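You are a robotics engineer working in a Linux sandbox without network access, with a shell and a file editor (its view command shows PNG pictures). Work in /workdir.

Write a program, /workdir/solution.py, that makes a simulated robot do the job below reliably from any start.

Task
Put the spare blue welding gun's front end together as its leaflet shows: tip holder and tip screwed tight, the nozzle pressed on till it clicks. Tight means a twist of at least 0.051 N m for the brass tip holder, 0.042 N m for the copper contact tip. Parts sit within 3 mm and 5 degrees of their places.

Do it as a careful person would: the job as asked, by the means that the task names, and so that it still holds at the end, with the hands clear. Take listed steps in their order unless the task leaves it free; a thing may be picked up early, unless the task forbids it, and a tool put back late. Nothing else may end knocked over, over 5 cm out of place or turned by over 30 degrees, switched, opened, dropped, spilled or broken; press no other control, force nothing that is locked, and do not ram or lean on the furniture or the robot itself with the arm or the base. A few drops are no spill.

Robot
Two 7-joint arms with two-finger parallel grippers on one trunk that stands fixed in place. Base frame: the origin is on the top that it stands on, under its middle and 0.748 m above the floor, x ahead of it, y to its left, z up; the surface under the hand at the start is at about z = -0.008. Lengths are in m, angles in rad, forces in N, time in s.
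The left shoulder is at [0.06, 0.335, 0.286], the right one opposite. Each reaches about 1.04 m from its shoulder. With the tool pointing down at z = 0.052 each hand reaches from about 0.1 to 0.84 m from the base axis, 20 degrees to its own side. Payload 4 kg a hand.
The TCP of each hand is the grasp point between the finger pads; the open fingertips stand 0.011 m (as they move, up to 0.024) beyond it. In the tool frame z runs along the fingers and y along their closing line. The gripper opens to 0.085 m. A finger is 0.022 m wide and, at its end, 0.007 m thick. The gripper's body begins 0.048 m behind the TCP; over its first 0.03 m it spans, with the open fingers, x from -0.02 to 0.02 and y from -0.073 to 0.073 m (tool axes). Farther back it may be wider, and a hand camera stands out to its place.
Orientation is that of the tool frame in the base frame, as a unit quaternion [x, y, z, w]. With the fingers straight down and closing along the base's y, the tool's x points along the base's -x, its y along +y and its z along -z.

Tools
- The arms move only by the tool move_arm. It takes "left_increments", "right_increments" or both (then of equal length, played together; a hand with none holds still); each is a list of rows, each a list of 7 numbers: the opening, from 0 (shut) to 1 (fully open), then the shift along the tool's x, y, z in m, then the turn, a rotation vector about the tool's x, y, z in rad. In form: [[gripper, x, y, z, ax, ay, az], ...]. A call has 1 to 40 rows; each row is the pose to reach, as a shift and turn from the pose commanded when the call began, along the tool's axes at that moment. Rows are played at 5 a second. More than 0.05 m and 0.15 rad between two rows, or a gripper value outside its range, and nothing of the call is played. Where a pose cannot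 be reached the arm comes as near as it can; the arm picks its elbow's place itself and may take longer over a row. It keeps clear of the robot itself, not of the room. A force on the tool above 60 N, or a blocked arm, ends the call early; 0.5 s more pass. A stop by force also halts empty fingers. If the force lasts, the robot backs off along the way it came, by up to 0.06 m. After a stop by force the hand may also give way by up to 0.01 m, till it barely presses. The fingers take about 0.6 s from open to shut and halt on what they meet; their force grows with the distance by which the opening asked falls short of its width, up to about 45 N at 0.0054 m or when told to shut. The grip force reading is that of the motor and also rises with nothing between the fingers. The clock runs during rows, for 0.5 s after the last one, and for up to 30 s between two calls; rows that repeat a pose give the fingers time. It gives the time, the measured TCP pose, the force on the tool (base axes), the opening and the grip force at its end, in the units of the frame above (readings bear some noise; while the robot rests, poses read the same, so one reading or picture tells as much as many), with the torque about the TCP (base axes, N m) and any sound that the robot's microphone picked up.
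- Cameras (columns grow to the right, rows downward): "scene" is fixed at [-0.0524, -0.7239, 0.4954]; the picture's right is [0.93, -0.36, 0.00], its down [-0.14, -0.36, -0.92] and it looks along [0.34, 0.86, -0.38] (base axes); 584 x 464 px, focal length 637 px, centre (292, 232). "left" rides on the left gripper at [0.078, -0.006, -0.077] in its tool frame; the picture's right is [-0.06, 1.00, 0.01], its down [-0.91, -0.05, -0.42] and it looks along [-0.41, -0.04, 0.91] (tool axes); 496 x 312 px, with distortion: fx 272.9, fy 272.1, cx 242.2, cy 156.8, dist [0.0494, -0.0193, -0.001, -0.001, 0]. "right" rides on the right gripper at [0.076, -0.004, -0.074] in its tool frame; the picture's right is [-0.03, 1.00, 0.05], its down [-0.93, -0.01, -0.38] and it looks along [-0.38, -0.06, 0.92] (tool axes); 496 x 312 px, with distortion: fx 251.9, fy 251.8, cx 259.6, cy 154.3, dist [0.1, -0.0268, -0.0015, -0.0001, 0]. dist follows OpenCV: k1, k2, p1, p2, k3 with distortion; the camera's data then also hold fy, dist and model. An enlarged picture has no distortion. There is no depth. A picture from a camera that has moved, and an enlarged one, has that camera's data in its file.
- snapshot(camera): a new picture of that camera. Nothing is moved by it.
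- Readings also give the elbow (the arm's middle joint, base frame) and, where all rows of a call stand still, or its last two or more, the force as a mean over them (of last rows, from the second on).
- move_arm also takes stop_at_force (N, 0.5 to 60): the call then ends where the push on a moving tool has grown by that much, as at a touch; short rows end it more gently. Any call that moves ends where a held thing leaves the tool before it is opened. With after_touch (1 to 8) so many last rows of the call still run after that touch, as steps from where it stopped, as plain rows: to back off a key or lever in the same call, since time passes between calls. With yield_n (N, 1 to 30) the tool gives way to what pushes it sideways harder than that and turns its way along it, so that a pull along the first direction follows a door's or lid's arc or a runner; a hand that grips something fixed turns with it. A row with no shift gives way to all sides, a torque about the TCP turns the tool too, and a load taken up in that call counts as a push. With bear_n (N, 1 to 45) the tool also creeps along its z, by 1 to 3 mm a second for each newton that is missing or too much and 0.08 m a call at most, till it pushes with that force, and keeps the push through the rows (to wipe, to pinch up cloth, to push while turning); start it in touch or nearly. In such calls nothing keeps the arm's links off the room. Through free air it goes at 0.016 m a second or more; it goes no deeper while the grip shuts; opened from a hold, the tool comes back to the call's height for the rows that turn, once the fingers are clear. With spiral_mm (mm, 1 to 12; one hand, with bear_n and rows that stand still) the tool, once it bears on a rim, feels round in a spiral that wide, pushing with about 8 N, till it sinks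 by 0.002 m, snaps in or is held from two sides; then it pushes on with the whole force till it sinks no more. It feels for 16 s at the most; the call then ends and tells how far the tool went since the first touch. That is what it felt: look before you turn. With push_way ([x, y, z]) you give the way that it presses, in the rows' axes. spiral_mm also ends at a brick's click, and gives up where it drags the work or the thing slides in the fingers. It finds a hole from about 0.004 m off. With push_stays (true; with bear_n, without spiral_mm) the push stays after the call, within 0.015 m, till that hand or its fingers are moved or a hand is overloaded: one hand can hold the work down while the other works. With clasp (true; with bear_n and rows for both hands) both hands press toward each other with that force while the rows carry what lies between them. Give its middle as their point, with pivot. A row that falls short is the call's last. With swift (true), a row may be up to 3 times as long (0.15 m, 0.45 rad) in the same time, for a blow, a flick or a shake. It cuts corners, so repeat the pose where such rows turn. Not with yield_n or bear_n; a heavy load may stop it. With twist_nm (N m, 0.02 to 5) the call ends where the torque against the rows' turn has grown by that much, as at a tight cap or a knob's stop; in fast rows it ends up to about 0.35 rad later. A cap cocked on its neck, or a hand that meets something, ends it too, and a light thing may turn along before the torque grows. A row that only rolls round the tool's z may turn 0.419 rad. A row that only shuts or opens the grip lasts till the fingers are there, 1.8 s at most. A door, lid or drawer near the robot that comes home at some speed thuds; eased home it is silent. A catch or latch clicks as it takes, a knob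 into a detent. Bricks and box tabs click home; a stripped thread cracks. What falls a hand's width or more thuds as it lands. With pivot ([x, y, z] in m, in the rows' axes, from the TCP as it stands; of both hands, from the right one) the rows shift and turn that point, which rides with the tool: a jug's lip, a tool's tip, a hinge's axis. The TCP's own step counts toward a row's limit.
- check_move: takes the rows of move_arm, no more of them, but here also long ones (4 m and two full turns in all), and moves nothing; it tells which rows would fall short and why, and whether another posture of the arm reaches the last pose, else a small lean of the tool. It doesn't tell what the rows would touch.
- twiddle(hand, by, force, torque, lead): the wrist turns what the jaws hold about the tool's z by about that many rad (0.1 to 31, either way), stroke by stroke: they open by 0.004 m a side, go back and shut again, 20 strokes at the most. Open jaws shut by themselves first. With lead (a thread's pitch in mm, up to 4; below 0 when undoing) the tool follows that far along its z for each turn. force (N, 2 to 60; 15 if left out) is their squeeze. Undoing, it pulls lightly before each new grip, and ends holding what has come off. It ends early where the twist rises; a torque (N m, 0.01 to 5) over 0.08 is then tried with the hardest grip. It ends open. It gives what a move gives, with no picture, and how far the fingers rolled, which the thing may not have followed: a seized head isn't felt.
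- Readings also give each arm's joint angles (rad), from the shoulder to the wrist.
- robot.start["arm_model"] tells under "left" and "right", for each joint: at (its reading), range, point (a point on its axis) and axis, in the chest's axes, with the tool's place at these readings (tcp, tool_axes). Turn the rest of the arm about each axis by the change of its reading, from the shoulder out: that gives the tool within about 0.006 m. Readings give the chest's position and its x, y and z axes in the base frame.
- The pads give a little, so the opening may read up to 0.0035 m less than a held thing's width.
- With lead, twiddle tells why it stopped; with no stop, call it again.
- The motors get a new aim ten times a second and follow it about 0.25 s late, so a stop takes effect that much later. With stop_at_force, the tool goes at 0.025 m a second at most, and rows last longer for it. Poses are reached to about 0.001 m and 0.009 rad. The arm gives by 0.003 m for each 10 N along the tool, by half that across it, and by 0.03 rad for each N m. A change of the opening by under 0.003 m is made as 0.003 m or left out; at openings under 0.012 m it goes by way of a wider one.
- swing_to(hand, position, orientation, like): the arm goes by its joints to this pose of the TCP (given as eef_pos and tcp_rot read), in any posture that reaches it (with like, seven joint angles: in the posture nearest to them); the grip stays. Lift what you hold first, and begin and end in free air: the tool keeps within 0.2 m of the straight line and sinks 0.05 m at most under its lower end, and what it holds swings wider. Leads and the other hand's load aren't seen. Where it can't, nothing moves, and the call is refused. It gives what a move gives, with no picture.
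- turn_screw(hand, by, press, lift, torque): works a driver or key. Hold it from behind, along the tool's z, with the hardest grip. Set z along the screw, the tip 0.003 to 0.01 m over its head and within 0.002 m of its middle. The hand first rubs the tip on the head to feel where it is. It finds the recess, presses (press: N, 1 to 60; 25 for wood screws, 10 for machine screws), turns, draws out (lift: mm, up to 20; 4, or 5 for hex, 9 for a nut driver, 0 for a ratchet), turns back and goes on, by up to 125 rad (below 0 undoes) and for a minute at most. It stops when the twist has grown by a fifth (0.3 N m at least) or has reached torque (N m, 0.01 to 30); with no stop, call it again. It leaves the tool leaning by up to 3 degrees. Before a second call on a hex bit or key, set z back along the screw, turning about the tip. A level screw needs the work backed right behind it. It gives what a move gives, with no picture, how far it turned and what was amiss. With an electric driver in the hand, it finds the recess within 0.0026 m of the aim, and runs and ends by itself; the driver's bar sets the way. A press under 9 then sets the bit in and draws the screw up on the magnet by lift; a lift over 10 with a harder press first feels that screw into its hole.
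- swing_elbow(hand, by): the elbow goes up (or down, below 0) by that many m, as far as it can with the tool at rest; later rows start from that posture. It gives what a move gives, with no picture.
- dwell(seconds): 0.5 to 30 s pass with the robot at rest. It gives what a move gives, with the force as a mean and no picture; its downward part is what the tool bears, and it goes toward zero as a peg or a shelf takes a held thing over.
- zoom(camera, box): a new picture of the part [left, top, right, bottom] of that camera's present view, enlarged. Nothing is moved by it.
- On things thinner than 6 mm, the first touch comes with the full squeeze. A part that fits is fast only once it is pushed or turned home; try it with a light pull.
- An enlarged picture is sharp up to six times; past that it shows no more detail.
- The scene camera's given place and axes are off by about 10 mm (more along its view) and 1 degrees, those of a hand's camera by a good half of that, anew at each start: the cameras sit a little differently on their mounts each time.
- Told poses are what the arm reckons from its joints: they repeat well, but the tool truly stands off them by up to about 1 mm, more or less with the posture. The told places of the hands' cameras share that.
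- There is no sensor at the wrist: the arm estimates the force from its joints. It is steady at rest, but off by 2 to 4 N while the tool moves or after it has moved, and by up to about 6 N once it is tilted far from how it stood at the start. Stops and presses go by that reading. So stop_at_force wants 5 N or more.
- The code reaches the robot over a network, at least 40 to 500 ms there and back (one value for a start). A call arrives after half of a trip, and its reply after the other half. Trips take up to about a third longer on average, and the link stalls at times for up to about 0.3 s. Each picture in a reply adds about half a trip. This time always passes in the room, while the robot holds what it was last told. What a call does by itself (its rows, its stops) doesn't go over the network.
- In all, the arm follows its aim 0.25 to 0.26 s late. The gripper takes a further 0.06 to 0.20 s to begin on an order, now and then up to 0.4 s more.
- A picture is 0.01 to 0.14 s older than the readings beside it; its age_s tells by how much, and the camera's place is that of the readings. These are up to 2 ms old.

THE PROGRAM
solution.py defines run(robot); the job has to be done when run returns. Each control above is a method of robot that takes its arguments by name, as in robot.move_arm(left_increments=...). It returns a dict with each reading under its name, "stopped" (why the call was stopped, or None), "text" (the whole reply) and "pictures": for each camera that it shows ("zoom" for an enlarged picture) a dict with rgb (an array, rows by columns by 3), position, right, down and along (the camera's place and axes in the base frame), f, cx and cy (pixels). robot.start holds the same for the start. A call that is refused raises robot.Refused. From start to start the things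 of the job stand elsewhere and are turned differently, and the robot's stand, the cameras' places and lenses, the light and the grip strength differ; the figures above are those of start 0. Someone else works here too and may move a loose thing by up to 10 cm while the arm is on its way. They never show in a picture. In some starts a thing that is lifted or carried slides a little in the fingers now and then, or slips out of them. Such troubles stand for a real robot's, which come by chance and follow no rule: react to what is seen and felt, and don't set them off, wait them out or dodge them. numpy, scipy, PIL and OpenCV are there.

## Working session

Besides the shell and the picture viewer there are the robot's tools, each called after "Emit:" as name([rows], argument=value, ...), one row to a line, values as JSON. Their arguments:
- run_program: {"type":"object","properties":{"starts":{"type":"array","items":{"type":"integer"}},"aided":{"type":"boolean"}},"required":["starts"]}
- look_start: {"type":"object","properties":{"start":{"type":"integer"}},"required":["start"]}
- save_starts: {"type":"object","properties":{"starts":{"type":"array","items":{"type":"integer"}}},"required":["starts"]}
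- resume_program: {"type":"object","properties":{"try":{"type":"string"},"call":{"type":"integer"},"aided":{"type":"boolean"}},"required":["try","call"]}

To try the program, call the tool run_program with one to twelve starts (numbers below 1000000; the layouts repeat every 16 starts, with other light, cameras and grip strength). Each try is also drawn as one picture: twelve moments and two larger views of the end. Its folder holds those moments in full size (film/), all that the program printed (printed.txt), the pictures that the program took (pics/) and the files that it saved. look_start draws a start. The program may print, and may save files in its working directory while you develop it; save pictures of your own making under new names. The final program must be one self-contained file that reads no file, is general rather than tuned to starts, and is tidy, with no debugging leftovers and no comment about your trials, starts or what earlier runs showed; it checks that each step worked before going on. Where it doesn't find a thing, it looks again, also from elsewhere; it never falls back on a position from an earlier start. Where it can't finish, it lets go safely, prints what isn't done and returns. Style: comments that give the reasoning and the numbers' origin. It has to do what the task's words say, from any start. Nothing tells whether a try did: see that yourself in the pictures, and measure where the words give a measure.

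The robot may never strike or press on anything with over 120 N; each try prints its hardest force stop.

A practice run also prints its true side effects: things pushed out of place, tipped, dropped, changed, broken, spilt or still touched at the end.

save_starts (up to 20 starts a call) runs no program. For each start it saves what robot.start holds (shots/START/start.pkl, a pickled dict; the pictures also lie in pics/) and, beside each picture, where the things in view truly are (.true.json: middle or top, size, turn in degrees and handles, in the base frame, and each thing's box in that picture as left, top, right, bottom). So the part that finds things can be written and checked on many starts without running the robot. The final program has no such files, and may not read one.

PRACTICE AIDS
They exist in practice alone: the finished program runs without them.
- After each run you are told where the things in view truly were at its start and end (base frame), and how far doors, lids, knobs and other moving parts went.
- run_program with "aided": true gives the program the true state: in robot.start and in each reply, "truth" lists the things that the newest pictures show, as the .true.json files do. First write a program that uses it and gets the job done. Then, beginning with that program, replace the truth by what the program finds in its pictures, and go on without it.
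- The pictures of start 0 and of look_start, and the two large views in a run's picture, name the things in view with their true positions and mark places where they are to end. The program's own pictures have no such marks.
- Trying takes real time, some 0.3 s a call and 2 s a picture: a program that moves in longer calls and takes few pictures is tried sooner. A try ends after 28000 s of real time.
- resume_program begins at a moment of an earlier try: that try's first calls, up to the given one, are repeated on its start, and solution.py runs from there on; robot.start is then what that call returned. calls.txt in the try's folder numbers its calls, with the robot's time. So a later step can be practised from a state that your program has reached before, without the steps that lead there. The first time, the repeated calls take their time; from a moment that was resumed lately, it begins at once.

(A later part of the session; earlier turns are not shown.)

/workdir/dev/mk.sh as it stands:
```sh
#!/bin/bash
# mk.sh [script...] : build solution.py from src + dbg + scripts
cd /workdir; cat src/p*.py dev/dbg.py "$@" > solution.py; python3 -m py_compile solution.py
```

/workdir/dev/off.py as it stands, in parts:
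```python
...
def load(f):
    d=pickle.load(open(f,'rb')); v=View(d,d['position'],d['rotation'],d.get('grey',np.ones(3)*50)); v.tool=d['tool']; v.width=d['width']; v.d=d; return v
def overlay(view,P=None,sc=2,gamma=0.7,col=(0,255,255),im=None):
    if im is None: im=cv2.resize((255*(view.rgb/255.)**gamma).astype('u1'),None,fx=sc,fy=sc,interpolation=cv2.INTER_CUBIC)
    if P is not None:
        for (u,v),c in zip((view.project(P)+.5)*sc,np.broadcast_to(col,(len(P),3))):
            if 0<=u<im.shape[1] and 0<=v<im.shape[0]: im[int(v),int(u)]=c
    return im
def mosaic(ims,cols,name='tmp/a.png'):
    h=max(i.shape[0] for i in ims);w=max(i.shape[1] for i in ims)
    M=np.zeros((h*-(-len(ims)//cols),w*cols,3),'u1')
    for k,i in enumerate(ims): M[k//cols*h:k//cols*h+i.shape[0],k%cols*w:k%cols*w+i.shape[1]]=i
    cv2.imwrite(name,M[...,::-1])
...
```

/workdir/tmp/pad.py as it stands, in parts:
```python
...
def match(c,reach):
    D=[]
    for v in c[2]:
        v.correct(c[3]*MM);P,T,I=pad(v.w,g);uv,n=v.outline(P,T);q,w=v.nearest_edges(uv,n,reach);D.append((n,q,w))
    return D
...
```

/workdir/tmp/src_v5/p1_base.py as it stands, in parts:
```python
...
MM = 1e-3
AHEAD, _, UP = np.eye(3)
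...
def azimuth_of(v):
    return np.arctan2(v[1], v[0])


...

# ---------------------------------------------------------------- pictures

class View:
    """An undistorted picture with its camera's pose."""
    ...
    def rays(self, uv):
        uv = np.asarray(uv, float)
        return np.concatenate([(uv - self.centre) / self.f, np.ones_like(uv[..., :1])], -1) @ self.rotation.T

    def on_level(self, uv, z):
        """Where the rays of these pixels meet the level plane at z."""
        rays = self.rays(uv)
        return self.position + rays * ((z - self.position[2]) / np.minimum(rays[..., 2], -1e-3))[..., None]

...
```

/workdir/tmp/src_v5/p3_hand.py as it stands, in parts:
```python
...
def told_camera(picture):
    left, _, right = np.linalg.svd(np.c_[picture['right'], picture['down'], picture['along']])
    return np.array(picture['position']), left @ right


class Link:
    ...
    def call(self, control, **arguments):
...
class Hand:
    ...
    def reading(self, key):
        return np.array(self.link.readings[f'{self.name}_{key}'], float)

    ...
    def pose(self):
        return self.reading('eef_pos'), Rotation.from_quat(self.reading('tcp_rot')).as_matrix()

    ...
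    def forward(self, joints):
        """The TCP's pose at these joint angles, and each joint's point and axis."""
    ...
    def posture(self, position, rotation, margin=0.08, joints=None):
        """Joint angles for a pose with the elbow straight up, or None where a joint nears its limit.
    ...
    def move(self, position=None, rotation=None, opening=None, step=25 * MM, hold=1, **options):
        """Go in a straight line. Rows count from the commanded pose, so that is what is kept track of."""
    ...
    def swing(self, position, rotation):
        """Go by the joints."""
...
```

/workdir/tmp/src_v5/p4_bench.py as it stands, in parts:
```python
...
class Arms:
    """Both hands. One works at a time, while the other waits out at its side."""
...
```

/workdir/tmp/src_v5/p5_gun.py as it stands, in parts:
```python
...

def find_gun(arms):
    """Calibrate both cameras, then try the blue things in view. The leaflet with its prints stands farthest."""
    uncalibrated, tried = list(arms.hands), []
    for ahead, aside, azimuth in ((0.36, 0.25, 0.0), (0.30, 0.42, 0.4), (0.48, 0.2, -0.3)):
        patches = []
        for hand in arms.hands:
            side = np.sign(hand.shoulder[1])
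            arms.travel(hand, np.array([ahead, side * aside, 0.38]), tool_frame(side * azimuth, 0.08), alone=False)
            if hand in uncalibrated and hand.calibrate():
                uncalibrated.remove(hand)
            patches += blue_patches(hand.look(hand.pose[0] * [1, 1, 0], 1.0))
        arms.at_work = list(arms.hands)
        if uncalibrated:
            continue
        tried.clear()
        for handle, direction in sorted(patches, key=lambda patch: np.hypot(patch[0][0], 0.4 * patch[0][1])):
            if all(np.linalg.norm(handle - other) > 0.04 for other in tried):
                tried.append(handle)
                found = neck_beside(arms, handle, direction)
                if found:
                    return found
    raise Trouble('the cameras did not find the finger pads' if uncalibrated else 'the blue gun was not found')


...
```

```bash
cd /workdir && n=$(grep -n -m1 "hardest press" runs/029_start80/log.txt | cut -d: -f1); sed -n "$((n-40)),$((n+45))p" runs/029_start80/log.txt | grep -v "zoom\|measure_part\|pegs\|fitted\|# plan" | sed "s/, 'hardest press.*//; s/{'hardest.*//" | cut -c1-200; python3 -W ignore - <<'EOF'
exec(open('dev/off.py').read())
A=Arms(Fake); h=A.hands[0]
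import re
for l in open('runs/029_start80/log.txt'):
    m=re.match(r'(24[2-7]) zoom.* v(\d+)',l)
    if m:
        v=load(f'runs/029_start80/v{int(m.group(2)):03d}.pkl'); p,R=v.tool; j=h.posture(p,R,0)
        print(m.group(1),p,'az',azimuth_of(R[:,0]),'z',R[:,2],j); print(h.forward(j)[2].round(3).tolist())
print(h.limits.T)
EOF
```

```text
  # grasp tip holder left cost 1.7362 room 0.8371 w 0.0126 0.0268 az 2.5836 lean -0.1396 mid [-7.7267  0.     21.0401] True
214 338.3 move_ l pick_up<fit  [286.8, -110.8, 83.1] F [0.9, -1.5, -0.3] w 26.4  
215 341.4 move_ l pick_up<fit {'stop_at_force': 10.0} [292.6, -113.8, 34.2] F [-0.6, -0.6, 2.5] w 26.4  
216 343.8 move_ l pick_up<fit  [292.7, -114.0, 34.4] F [-0.6, -0.5, 4.8] w 12.8  
217 345.5 move_ l pick_up<fit  [292.9, -114.6, 56.1] F [-1.0, -0.9, -1.7] w 12.8  
  # TROUBLE tip holder in this grip it cannot be brought to the neck
218 346.6 move_ l travel<set_down  [292.8, -113.5, 74.7] F [-0.5, -0.5, -0.8] w 12.8  
219 354.4 swing l travel<set_down  [162.5, -150.5, 75.4] F [-0.3, -0.9, 0.7] w 12.8  
220 355.6 move_ l travel<set_down  [162.4, -150.7, 44.9] F [-0.7, 0.1, 1.9] w 12.8  
221 358.0 move_ l lower<set_down {'stop_at_force': 10.0} [162.3, -151.4, 20.8] F [-0.8, 0.4, 5.0] w 12.8  
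222 360.0 move_ l release<set_down  [162.5, -150.9, 19.0] F [-0.9, 0.0, 1.3] w 23.2  
223 361.9 move_ l release<set_down  [162.2, -150.7, 62.2] F [-0.6, -0.6, 0.2] w 23.2  
  # grasp tip holder left cost 1.3337 room 0.9187 w 0.0126 0.0268 az -1.367 lean -0.1396 mid [-3.7271 -0.     20.016 ] True
224 364.9 move_ l travel<pick_up  [162.2, -150.6, 61.9] F [-0.4, -0.8, 0.4] w 27.2  
225 365.8 swing l travel<pick_up  [162.5, -153.2, 68.7] F [-0.6, -1.1, -0.5] w 27.2  
  # measure tip holder 0.6697 [-0.4  0.4 -0.6] [ 0.2007 -0.971  -0.13  ] gap [-0.4 -0.6 -0.5] tilt 97
  # grasp tip holder left cost 1.3312 room 0.9554 w 0.0126 0.0268 az -1.3666 lean -0.1396 mid [-3.7269 -0.     20.0304] True
232 373.2 move_ l pick_up<fit  [162.5, -152.9, 68.9] F [1.2, -0.8, 1.3] w 27.2  
233 376.2 move_ l pick_up<fit {'stop_at_force': 10.0} [161.3, -146.5, 19.8] F [-1.0, 0.0, 2.2] w 27.2  
234 378.2 move_ l pick_up<fit  [161.2, -146.6, 19.9] F [-0.9, -0.3, 2.2] w 12.8  
235 379.8 move_ l pick_up<fit  [161.0, -145.8, 41.9] F [0.0, -0.6, -1.1] w 12.8  
236 382.9 move_ l travel<put_on_neck  [161.0, -145.7, 312.4] F [-0.3, -1.1, -1.0] w 12.8  
237 386.5 swing l travel<put_on_neck  [206.8, -1.9, 245.7] F [-0.5, -1.5, 0.6] w 12.8  
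238 390.1 swing l travel<put_on_neck  [197.7, 59.6, 263.1] F [0.4, -1.3, 0.4] w 12.8  
239 393.8 swing l travel<put_on_neck  [294.7, 95.7, 312.1] F [0.6, -0.9, -1.7] w 12.8  
240 396.4 move_ l travel<put_on_neck  [294.9, 95.6, 106.5] F [1.2, 0.0, 1.0] w 12.8  
241 397.8 move_ l views_round<measure_neck  [294.8, 95.2, 136.4] F [1.0, -0.4, -1.0] w 12.8  
243 399.6 move_ l views_round<measure_neck  [307.9, 144.1, 107.3] F [1.0, -1.6, -0.4] w 12.8  
245 401.2 move_ l views_round<measure_neck  [297.1, 98.5, 106.3] F [1.5, 2.0, -0.6] w 12.8  {'the left upper arm leant on something, up to 40 N': ''
  # neck 0.3581 0.3215 [-0.6  0.   0. ] [-0.559   0.8872 -0.0591]
  # hold tip holder [-0.0986  0.     -0.0749] 0.02 toolgap [ 0.6  0.4 -1.1] tilt 1
248 403.5 move_ l put_on_neck<fit  [294.8, 95.6, 182.1] F [1.2, 0.5, -2.8] w 12.8  {'the left upper arm leant on something, up to 42 N': ''
249 405.1 move_ l put_on_neck<fit  [283.6, 54.4, 182.5] F [2.0, 0.8, -0.9] w 12.8  
  # hold tip holder [0.0307 0.     0.1501] 0.0153 toolgap [ 1.2 -0.1 -1.1] tilt 0
251 407.3 move_ l lower<put_on_neck {'stop_at_force': 10.0} [283.9, 54.2, 168.5] F [4.3, 0.9, 2.8] w 12.8  
  # lowered tip holder short -0.526 gap [-0.3  0.8  1.2] tilt 0
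252 409.3 move_ l release<put_on_neck  [283.4, 54.0, 168.5] F [1.5, 0.7, 0.2] w 23.2  
253 410.7 move_ l release<put_on_neck  [282.3, 54.0, 197.7] F [1.7, 0.9, -0.9] w 23.2  
254 412.4 move_ l travel<find_on_neck  [282.7, 53.9, 318.6] F [1.7, 1.7, -2.2] w 23.2  
255 415.6 swing l travel<find_on_neck  [222.3, 23.2, 200.9] F [1.2, -1.3, 1.2] w 23.2  
256 418.7 swing l travel<find_on_neck  [238.7, 38.9, 189.0] F [-1.0, -0.1, 0.7] w 23.2  
257 421.8 swing l travel<find_on_neck  [278.4, 33.7, 318.2] F [-0.7, -0.2, -0.4] w 23.2  
258 423.4 move_ l travel<find_on_neck  [278.5, 33.9, 221.6] F [-0.1, -1.8, 1.3] w 23.2  
259 424.9 move_ l find_on_neck<drive_home  [278.5, 33.9, 221.7] F [-0.2, -1.9, 1.3] w 50.0  
260 426.6 move_ l views_round<find_on_neck  [228.7, 34.7, 221.7] F [0.8, -0.8, 0.4] w 50.0  
262 428.5 move_ l views_round<find_on_neck  [293.4, 81.1, 222.0] F [-2.4, -1.4, 0.2] w 50.0  
264 430.1 move_ l views_round<find_on_neck  [278.3, 33.4, 221.5] F [1.4, 0.2, 0.4] w 50.0  
  # on neck tip holder 0.5875 0.2537 excess 4.6 [0. 0. 1.] gap [-0.5 -0.4  1.2] tilt 0
266 432.3 move_ l drive_home<fit  [278.6, 33.5, 210.1] F [0.2, -1.4, 1.4] w 26.0  
267 434.7 move_ l lower<drive_home {'stop_at_force': 10.0} [278.5, 33.5, 183.9] F [-0.2, -1.5, 1.2] w 26.0  
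268 497.5 twidd l screw<drive_home {'by': 31, 'lead': 1.25, 'torque': 0.11} [278.5, 33.9, 181.3] F [0.1, -0.7, 0.6] w 19.6  
269 535.9 twidd l screw<drive_home {'by': 31, 'lead': 1.25, 'torque': 0.11} [278.6, 33.8, 180.0] F [0.2, 0.3, 1.5] w 19.6 the twist at the wrist rose to the torque asked for 
270 538.0 move_ l release<drive_home  [278.6, 33.8, 180.0] F [0.3, 0.3, 1.7] w 29.6  
271 539.6 move_ l release<drive_home  [278.3, 34.0, 218.0] F [-0.6, -1.3, -1.4] w 29.6  
272 540.7 move_ l travel<find_on_neck  [278.7, 34.3, 248.6] F [-0.1, -0.9, -0.6] w 29.6  
273 544.6 swing l travel<find_on_neck  [265.9, 45.9, 219.0] F [-0.7, -1.7, 0.9] w 29.6  
274 548.5 swing l travel<find_on_neck  [278.4, 34.0, 247.6] F [0.6, -0.9, 0.5] w 29.6  
275 549.8 move_ l travel<find_on_neck  [278.3, 33.8, 221.8] F [0.5, 0.0, 2.9] w 29.6  
276 551.0 move_ l find_on_neck<drive_home  [278.4, 33.8, 221.8] F [0.7, 0.0, 2.6] w 49.6  
277 552.6 move_ l views_round<find_on_neck  [228.8, 34.6, 221.9] F [0.8, -0.4, 0.6] w 49.6  
279 554.6 move_ l views_round<find_on_neck  [293.3, 81.1, 221.7] F [-1.6, -1.4, 0.2] w 49.6  
281 556.2 move_ l views_round<find_on_neck  [278.4, 33.5, 221.9] F [0.4, 0.9, -0.2] w 49.6  
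  # on neck tip holder 0.5574 0.2351 excess -0.4 [0. 0. 1.] gap [-0.5 -0.4  0.2] tilt 0
  # grasp diffuser left cost 0.3992 room 1.0 w 0.0191 0.0271 az -2.8798 lean 0.0 mid [ 0.  0. 17.] True
242 [0.2948 0.0952 0.1364] az -1.9157235407809692 z [-0.2587 -0.9657 -0.0235] [-0.2044  1.1675  0.      2.1863 -1.1186  1.453  -2.9492]
[[0.06, 0.33, 0.158], [0.059, 0.335, 0.286], [0.247, 0.381, 0.368], [0.438, 0.414, 0.451], [0.396, 0.399, 0.247], [0.375, 0.394, 0.144], [0.331, 0.232, 0.14]]
244 [0.3079 0.1441 0.1073] az -1.9157235407809692 z [-0.2587 -0.9657 -0.0235] [-0.3353  1.2343  0.      2.0696 -0.9835  1.4566 -3.0049]
[[0.06, 0.33, 0.158], [0.058, 0.335, 0.286], [0.244, 0.407, 0.355], [0.433, 0.466, 0.425], [0.404, 0.449, 0.219], [0.388, 0.443, 0.115], [0.345, 0.281, 0.111]]
246 [0.2971 0.0985 0.1063] az -2.0957121451087195 z [-0.2602 -0.9646 -0.0429] [-0.2115  1.2327  0.      2.1426 -1.1162  1.4228 -2.9205]
[[0.06, 0.33, 0.158], [0.059, 0.335, 0.286], [0.252, 0.383, 0.356], [0.447, 0.419, 0.425], [0.401, 0.402, 0.223], [0.377, 0.397, 0.12], [0.334, 0.236, 0.112]]
247 [0.2971 0.0985 0.1063] az -2.0957121451087195 z [-0.2602 -0.9646 -0.0429] [-0.2115  1.2327  0.      2.1426 -1.1162  1.4228 -2.9205]
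[[0.06, 0.33, 0.158], [0.059, 0.335, 0.286], [0.252, 0.383, 0.356], [0.447, 0.419, 0.425], [0.401, 0.402, 0.223], [0.377, 0.397, 0.12], [0.334, 0.236, 0.112]]
[[-3.0543 -2.1991 -3.0543  0.0349 -3.0543 -2.042  -3.0543]
 [ 3.0543  2.1991  3.0543  2.5307  3.0543  2.042   3.0543]]
```

View /workdir/runs/029_start80/film.png

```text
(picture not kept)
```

```bash
cd /workdir && cat > solution.py <<'EOF'
import pickle
def run(robot):
    s=robot.start
    for k,v in s.items():
        if k.startswith('left') or 'leant' in k or 'hardest' in k: print(k,v)
    print(s['text'][:1500])
    o=robot.zoom(camera='scene',box=[100,60,340,250])
    for t in o.get('truth') or []: print(t['name'],t['centre'],t.get('size'))
EOF
```

```text
(no output)
```

Emit:
resume_program(try="runs/029_start80", call=245, aided=true)

```text
start 80: the program ran to its end; ended at 401 s after 1 calls; force stops 0; side effects: mt holder is still touched; picture: runs/030_start80/film.png
truly, at the start (base frame, m): black heat shield middle [0.387, -0.037, 0.013], turned 73.0 degrees; red insulator middle [0.224, -0.095, -0.002], turned 117.0 degrees; white gas diffuser middle [0.433, -0.125, 0.002], turned -10.0 degrees; brass tip holder middle [0.303, -0.12, 0.014], turned 37.0 degrees; copper contact tip middle [0.327, -0.152, 0.014], turned -84.0 degrees; gas nozzle middle [0.372, -0.098, 0.046], turned 149.0 degrees; long steel rib middle [0.376, -0.325, 0.024], turned -84.0 degrees; black leg insert middle [0.472, -0.185, 0.002], turned -117.0 degrees; long steel rib middle [0.341, -0.329, 0.024], turned -84.0 degrees; black leg insert middle [0.511, -0.266, 0.002], turned -54.0 degrees; welding gun leaflet middle [0.586, 0.111, 0.135], turned -83.0 degrees; long steel rib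 middle [0.305, -0.333, 0.024], turned -84.0 degrees; gun parts board middle [0.323, -0.103, 0.007], turned -84.0 degrees; black leg insert middle [0.461, -0.343, 0.002], turned -83.0 degrees; long steel rib middle [0.269, -0.337, 0.024], turned -84.0 degrees; long rib comb middle [0.323, -0.331, 0.005], turned -84.0 degrees
truly, at the end (base frame, m): black heat shield middle [0.279, 0.034, 0.112], turned -21.0 degrees; red insulator middle [0.279, 0.034, 0.125], turned 54.0 degrees; nozzle spring middle [0.279, 0.034, 0.138], turned 163.0 degrees; white gas diffuser middle [0.433, -0.125, 0.002], turned -10.0 degrees; brass tip holder middle [0.292, 0.078, 0.101], turned -123.0 degrees; copper contact tip middle [0.327, -0.152, 0.014], turned -84.0 degrees; gas nozzle middle [0.372, -0.098, 0.046], turned 149.0 degrees; hand guard middle [0.313, 0.289, -0.002], turned -85.0 degrees; thick brass washer middle [0.138, 0.214, -0.003], turned -40.0 degrees; gun parts board middle [0.323, -0.103, 0.007], turned -84.0 degrees; welding gun leaflet middle [0.586, 0.111, 0.135], turned -83.0 degrees; hand guard middle [0.28, 0.361, -0.002], turned -69.0 degrees; timing sprocket middle [0.179, 0.383, 0.004], turned -80.0 degrees; dumbbell grip middle [0.269, 0.43, 0.048], turned -44.0 degrees; black leg insert middle [0.472, -0.185, 0.002], turned -117.0 degrees; timing sprocket middle [0.107, 0.434, 0.004], turned -82.0 degrees
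left_eef_pos [0.2972, 0.0983, 0.1063]
left_tcp_rot [-0.436, 0.575, -0.424, -0.547]
left_force [1.5, 2.0, -0.6]
left_mean force [1.25, 1.61, -0.82]
left_moment [-0.21, -0.16, -0.19]
left_width 0.0128
left_gripper_force 20.2
left_joint angles [-0.813, 1.51, -0.771, 2.121, -0.541, 0.745, 2.707]
left_elbow [0.343, 0.64, 0.3161]
left joints allow a turn about the tool's z of [1.745, -6.283]
the left upper arm leant on something, up to 40 N 
hardest press of base, trunk or arm so far 40 N
time: 401.2
left_eef_pos: [0.2972, 0.0983, 0.1063]
left_tcp_rot: [-0.436, 0.575, -0.424, -0.547]
left_force: [1.5, 2.0, -0.6]
left_mean force: [1.25, 1.61, -0.82]
left_moment: [-0.21, -0.16, -0.19]
left_width: 0.0128
left_gripper_force: 20.2
left_joint angles: [-0.813, 1.51, -0.771, 2.121, -0.541, 0.745, 2.707]
left_elbow: [0.343, 0.64, 0.3161]
right_eef_pos: [0.2307, -0.6746, 0.419]
right_tcp_rot: [0.854, -0.521, -0.001, -0.002]
right_force: [1.2, 0.7, -1.1]
right_mean force: [1.16, 0.77, -1.11]
right_moment: [0.08, 0.15, 0.08]
right_width: 0.0853
right_gripper_force: 0.0
right_joint angles: [-1.087, 0.171, 0.031, 1.307, -0.005, 1.665, 0.023]
right_elbow: [0.0889, -0.396, 0.7]
left joints allow a turn about the tool's z of: [1.745, -6.283]
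the left upper arm leant on something, up to 40 N
chest position: [-0.0002, -0.0002, 0.2856]
chest axes: [[1.0, 0.0, 0.0006], [0.0, 1.0, 0.0011], [-0.0006, -0.0011, 1.0]]
hardest press of base, trunk or arm so far: 40 N
black heat shield [0.279, 0.034, 0.112] [0.027, 0.025, 0.014]
red insulator [0.279, 0.034, 0.125] [0.019, 0.018, 0.012]
nozzle spring [0.279, 0.034, 0.138] [0.018, 0.017, 0.013]
white gas diffuser [0.433, -0.125, 0.002] [0.019, 0.018, 0.02]
brass tip holder [0.292, 0.078, 0.101] [0.019, 0.018, 0.028]
copper contact tip [0.327, -0.152, 0.014] [0.01, 0.01, 0.031]
gas nozzle [0.372, -0.098, 0.046] [0.025, 0.025, 0.08]
hand guard [0.313, 0.289, -0.002] [0.052, 0.052, 0.011]
thick brass washer [0.138, 0.214, -0.003] [0.05, 0.05, 0.009]
gun parts board [0.323, -0.103, 0.007] [0.148, 0.148, 0.03]
welding gun leaflet [0.586, 0.111, 0.135] [0.452, 0.207, 0.285]
hand guard [0.28, 0.361, -0.002] [0.052, 0.052, 0.011]
timing sprocket [0.179, 0.383, 0.004] [0.065, 0.065, 0.024]
dumbbell grip [0.269, 0.43, 0.048] [0.031, 0.03, 0.112]
black leg insert [0.472, -0.185, 0.002] [0.04, 0.04, 0.02]
timing sprocket [0.107, 0.434, 0.004] [0.065, 0.065, 0.024]
```

```bash
cd /workdir && dev/mk.sh; ls runs/030_start80/pics runs/029_start80/film; python3 - <<'EOF'
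import cv2,numpy as np,glob
a=cv2.imread(sorted(glob.glob('runs/030_start80/pics/*.png'))[-1]); 
ims=[cv2.resize(a,(400,318))]
for s in (0,2,4,6,9,12,15):
    f=glob.glob(f'shots/{s}/pics/*scene.png')[0]; im=cv2.imread(f)[20:258,60:360]; im=cv2.resize(im,(400,318),interpolation=cv2.INTER_CUBIC); cv2.putText(im,str(s),(3,15),0,.6,(0,255,255),2); ims.append(im)
M=np.vstack([np.hstack(ims[:4]),np.hstack(ims[4:])]); cv2.imwrite('tmp/a.png',(255*(M/255.)**.7).astype('u1'))
EOF
```

```text
runs/029_start80/film:
00_0s.png
01_34s.png
02_74s.png
03_98s.png
04_127s.png
05_182s.png
06_230s.png
07_329s.png
08_407s.png
09_566s.png
10_849s.png
11_934s.png

runs/030_start80/pics:
284_zoom.json
284_zoom.png
```

View /workdir/tmp/a.png

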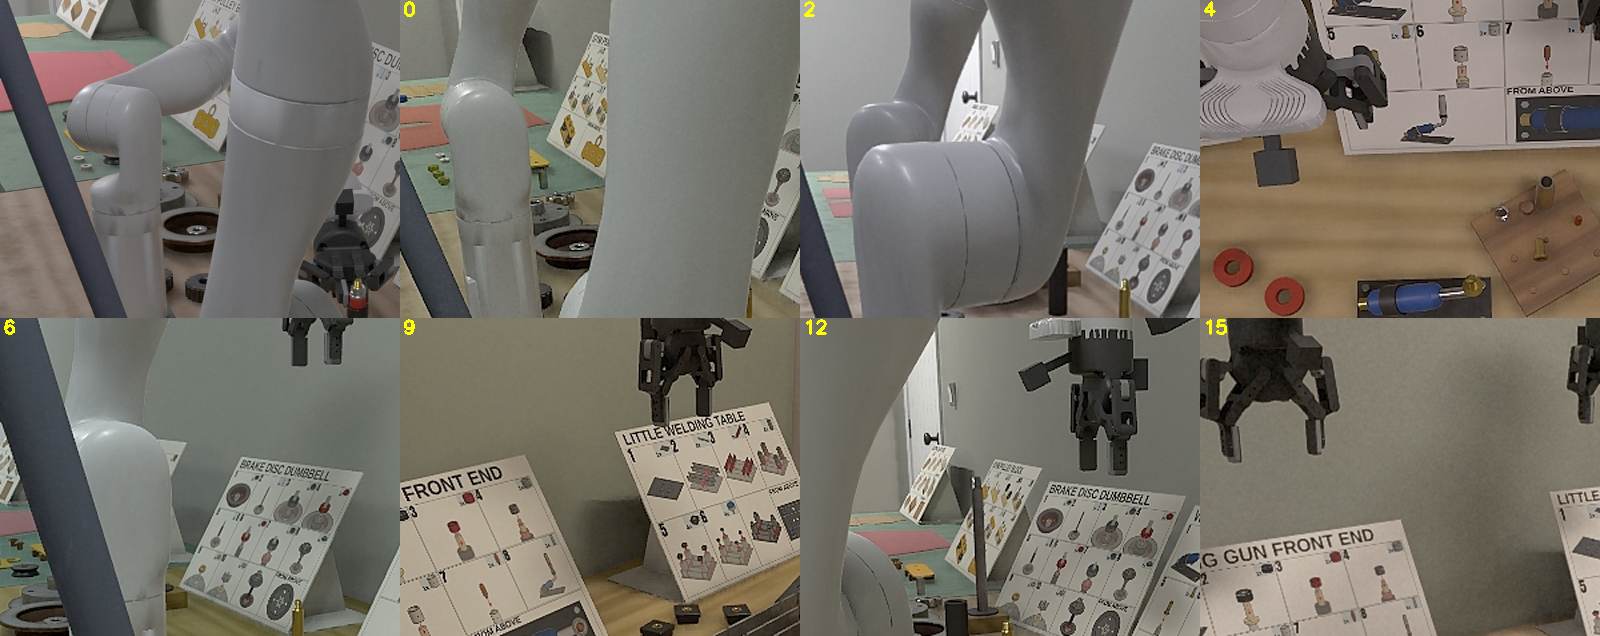

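```bash
cd /workdir && python3 - <<'EOF'
import glob,json,pickle,re,numpy as np
T={}
def add(s,t):
    if t['centre'][2]+t['size'][2]/2>0.13 and not any(w in t['name'] for w in('shield','insulator','spring','holder','diffuser','tip','nozzle')): T.setdefault(t['name'],{})[s%16]=(t['centre'],t['size'])
for f in glob.glob('shots/*/pics/*.true.json'):
    s=int(f.split('/')[1]); d=json.load(open(f)); d=d if isinstance(d,list) else d.get('things',d)
    for t in d:
        if 'centre' in t and 'size' in t: add(s,t)
N={}
for r in glob.glob('runs/02[4-9]*'):
    fs=sorted(glob.glob(r+'/v*.pkl')); s=int(r.split('start')[1])
    if fs:
        for t in pickle.load(open(fs[-1],'rb'))['truth'].values():
            if 'size' in t: add(s,t)
        try: N[s%16]=pickle.load(open(r+'/g01.pkl','rb'))['neck'].round(2)
        except: pass
for k,v in T.items():
    print(k,len(v),'max top',max(c[2]+z[2]/2 for c,z in v.values()))
    if 'leaflet' not in k:
        for s in sorted(v): print('   ',s,v[s],N.get(s))
print({s:tuple(N[s][:2].tolist()) for s in sorted(N)})
EOF
```

```text
welding gun leaflet 16 max top 0.278
dumbbell leaflet 15 max top 0.278
welding table leaflet 15 max top 0.278
{0: (0.28, 0.03), 1: (0.27, 0.16), 2: (0.28, 0.03), 3: (0.27, -0.17), 4: (0.23, 0.06), 5: (0.2, 0.23), 6: (0.24, 0.29), 7: (0.25, 0.04), 8: (0.34, 0.25), 9: (0.26, -0.01), 10: (0.24, 0.31), 11: (0.3, 0.05), 12: (0.28, 0.06), 13: (0.26, 0.11), 14: (0.23, 0.11), 15: (0.25, -0.04)}
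```

```bash
cd /workdir && python3 -W ignore - <<'EOF'
exec(open('dev/off.py').read())
ims=[]
for r in ('029_start83','029_start95','029_start80','028_start73','029_start84','028_start76'):
    for n in range(1,9):
        v=load(f'runs/{r}/v{n:03d}.pkl')
        if v.d['who']=='find_gun' and v.d['hand']=='left':
            im=overlay(v,sc=1); cv2.putText(im,r+' %d'%n,(3,12),0,.5,(255,255,0)); ims.append(im)
mosaic(ims,3)
import json
c=pickle.load(open('shots/12/start.pkl','rb'))['pictures']['scene']; v=View(c,*told_camera(c),np.ones(3))
for z in (0.03,0.05,0.07):
    b=v.on_level([196.5,238.5],z); r=v.rays([191,136]); t=np.linalg.norm((b-v.position)[:2])/np.linalg.norm(r[:2]); print(b,v.position+r*t)
EOF
```

```text
[0.3916 0.6647 0.03  ] [0.3875 0.6657 0.2679]
[0.3724 0.5852 0.05  ] [0.3686 0.5861 0.2746]
[0.3533 0.5057 0.07  ] [0.3496 0.5066 0.2813]
```

View /workdir/tmp/a.png

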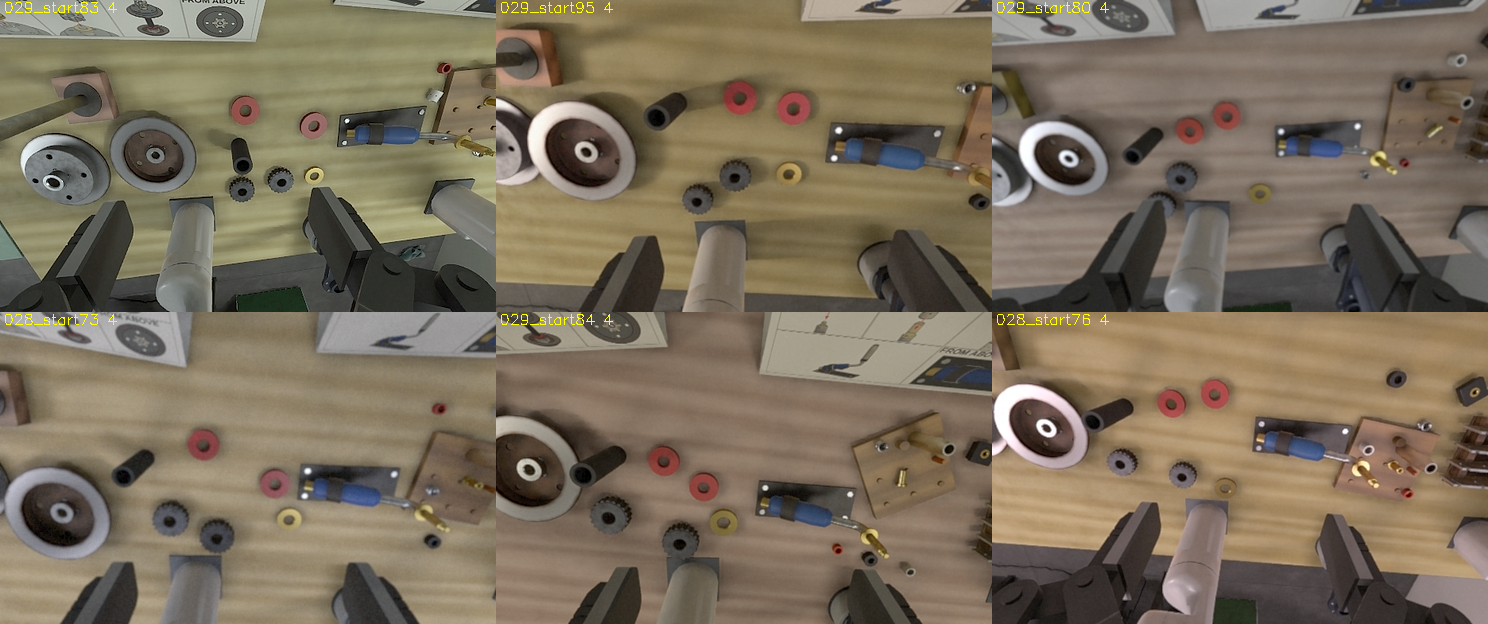

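```bash
cd /workdir
cat > tmp/s1.py <<'EOF'
class R0:
    def __init__(s,r): s.r=r; s.start=dict(r.start); s.Refused=r.Refused
    def __getattr__(s,k): return getattr(s.r,k)
def run(robot):
    robot=R0(robot); robot.start.setdefault('pictures',{})
    A=Arms(robot); h=A.hands[0]
    def show(t):
        j=h.reading('joint angles'); k=h.posture(*h.pose,-1); e=h.forward(k)[2][3]
        print(t,A.link.readings['time'],(h.pose[0]*1e3).round(1),j,'elbow',h.reading('elbow'),'drift',round(np.linalg.norm(e-h.reading('elbow')),3),[k for k in A.link.readings if 'leant' in k])
    p,R=h.pose; show('start')
    for i in range(4):
        h.move(p-UP*.03*(i+1)); show('down')
    h.move(hold=10); show('hold')
    h.move(hold=10); show('hold')
    q=h.aim[0]
    r=A.link.call('swing_elbow',hand='left',by=0.2); show('elbow up'); print(r['text'][:200])
    h.swing(q,R); show('swing')
    for s in ((0,0,30),(0,50,0),(0,0,0)):
        h.swing(q+np.array(s)*MM,R); show('swing')
    for s in ((0,0,30),(0,50,0),(0,0,0)):
        h.move(q+np.array(s)*MM,R,hold=2); show('move')
    h.swing(q,R); show('swing')
    h.move(q+UP*.03,step=.002); show('slow')
    h.swing(q,R); show('swing')
    h.move(q+UP*.03,step=.05,hold=0); show('fast')
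EOF
dev/mk.sh tmp/s1.py
```

```text
(no output)
```

Emit:
resume_program(try="runs/029_start80", call=239, aided=true)

```text
start 80: the program crashed; ended at 424 s after 10 calls; force stops 0; side effects: none; picture: runs/031_start80/film.png
truly, at the start (base frame, m): black heat shield middle [0.387, -0.037, 0.013], turned 73.0 degrees; red insulator middle [0.224, -0.095, -0.002], turned 117.0 degrees; white gas diffuser middle [0.433, -0.125, 0.002], turned -10.0 degrees; brass tip holder middle [0.303, -0.12, 0.014], turned 37.0 degrees; copper contact tip middle [0.327, -0.152, 0.014], turned -84.0 degrees; gas nozzle middle [0.372, -0.098, 0.046], turned 149.0 degrees; long steel rib middle [0.376, -0.325, 0.024], turned -84.0 degrees; black leg insert middle [0.472, -0.185, 0.002], turned -117.0 degrees; long steel rib middle [0.341, -0.329, 0.024], turned -84.0 degrees; black leg insert middle [0.511, -0.266, 0.002], turned -54.0 degrees; welding gun leaflet middle [0.586, 0.111, 0.135], turned -83.0 degrees; long steel rib middle [0.305, -0.333, 0.024], turned -84.0 degrees; gun parts board middle [0.323, -0.103, 0.007], turned -84.0 degrees; black leg insert middle [0.461, -0.343, 0.002], turned -83.0 degrees; long steel rib middle [0.269, -0.337, 0.024], turned -84.0 degrees; long rib comb middle [0.323, -0.331, 0.005], turned -84.0 degrees
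truly, at the end (base frame, m): 
start 393.8 [294.8  95.5 312.2] [-0.241  0.632 -0.047  2.276 -1.107  1.625  2.922] elbow [0.3002 0.394  0.6249] drift 0.008 []
down 395.8 [295.1  95.6 281.6] [-0.227  0.726 -0.03   2.281 -1.103  1.59   3.014] elbow [0.331  0.398  0.6011] drift 0.006 []
down 397.0 [295.   95.5 251.7] [-0.305  0.829 -0.136  2.274 -1.089  1.478  3.06 ] elbow [0.3531 0.428  0.5711] drift 0.031 []
down 398.2 [294.8  95.5 222.1] [-0.431  0.948 -0.304  2.258 -1.051  1.312  3.06 ] elbow [0.3668 0.4779 0.533 ] drift 0.078 []
down 399.4 [294.7  95.2 192.1] [-0.51   1.07  -0.405  2.236 -1.009  1.182  3.063] elbow [0.378 0.514 0.49 ] drift 0.112 []
hold 402.2 [294.6  95.1 192.2] [-0.508  1.07  -0.403  2.236 -1.009  1.182  3.061] elbow [0.378 0.514 0.49 ] drift 0.113 []
hold 405.0 [294.6  95.1 192.2] [-0.508  1.07  -0.403  2.236 -1.009  1.182  3.061] elbow [0.378 0.514 0.49 ] drift 0.113 []
elbow up 406.0 [294.6  95.1 192.2] [-0.508  1.07  -0.403  2.236 -1.009  1.182  3.061] elbow [0.378 0.514 0.49 ] drift 0.113 []
time: 406.0
left_eef_pos: [0.2946, 0.0951, 0.1922]
left_tcp_rot: [-0.435, 0.568, -0.426, -0.553]
left_force: [1.4, -0.5, 0.3]
left_moment: [0.04, -0.29, -0.19]
left_width: 0.0132
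left_gripper_force: 0
swing 424.3 [294.4  95.9 192. ] [-0.19   1.002  0.019  2.246 -1.11   1.513 -3.037] elbow [0.407  0.402  0.5128] drift 0.006 []
Traceback (most recent call last):
  File "solution.py", line 1976, in run
    h.swing(q+np.array(s)*MM,R); show('swing')
    ~~~~~~~^^^^^^^^^^^^^^^^^^^^
  File "solution.py", line 637, in swing
    stages = self.stages(self.reading('joint angles'), self.posture(position, rotation, margin=0.0))[1:]
             ~~~~~~~~~~~^^^^^^^^^^^^^^^^^^^^^^^^^^^^^^^^^^^^^^^^^^^^^^^^^^^^^^^^^^^^^^^^^^^^^^^^^^^^
  File "solution.py", line 625, in stages
    stages = np.linspace(first, last, int(np.abs(last - first)[:6].max() / 0.75) + 2)
                                                 ~~~~~^~~~~~~
TypeError: unsupported operand type(s) for -: 'NoneType' and 'float'
```

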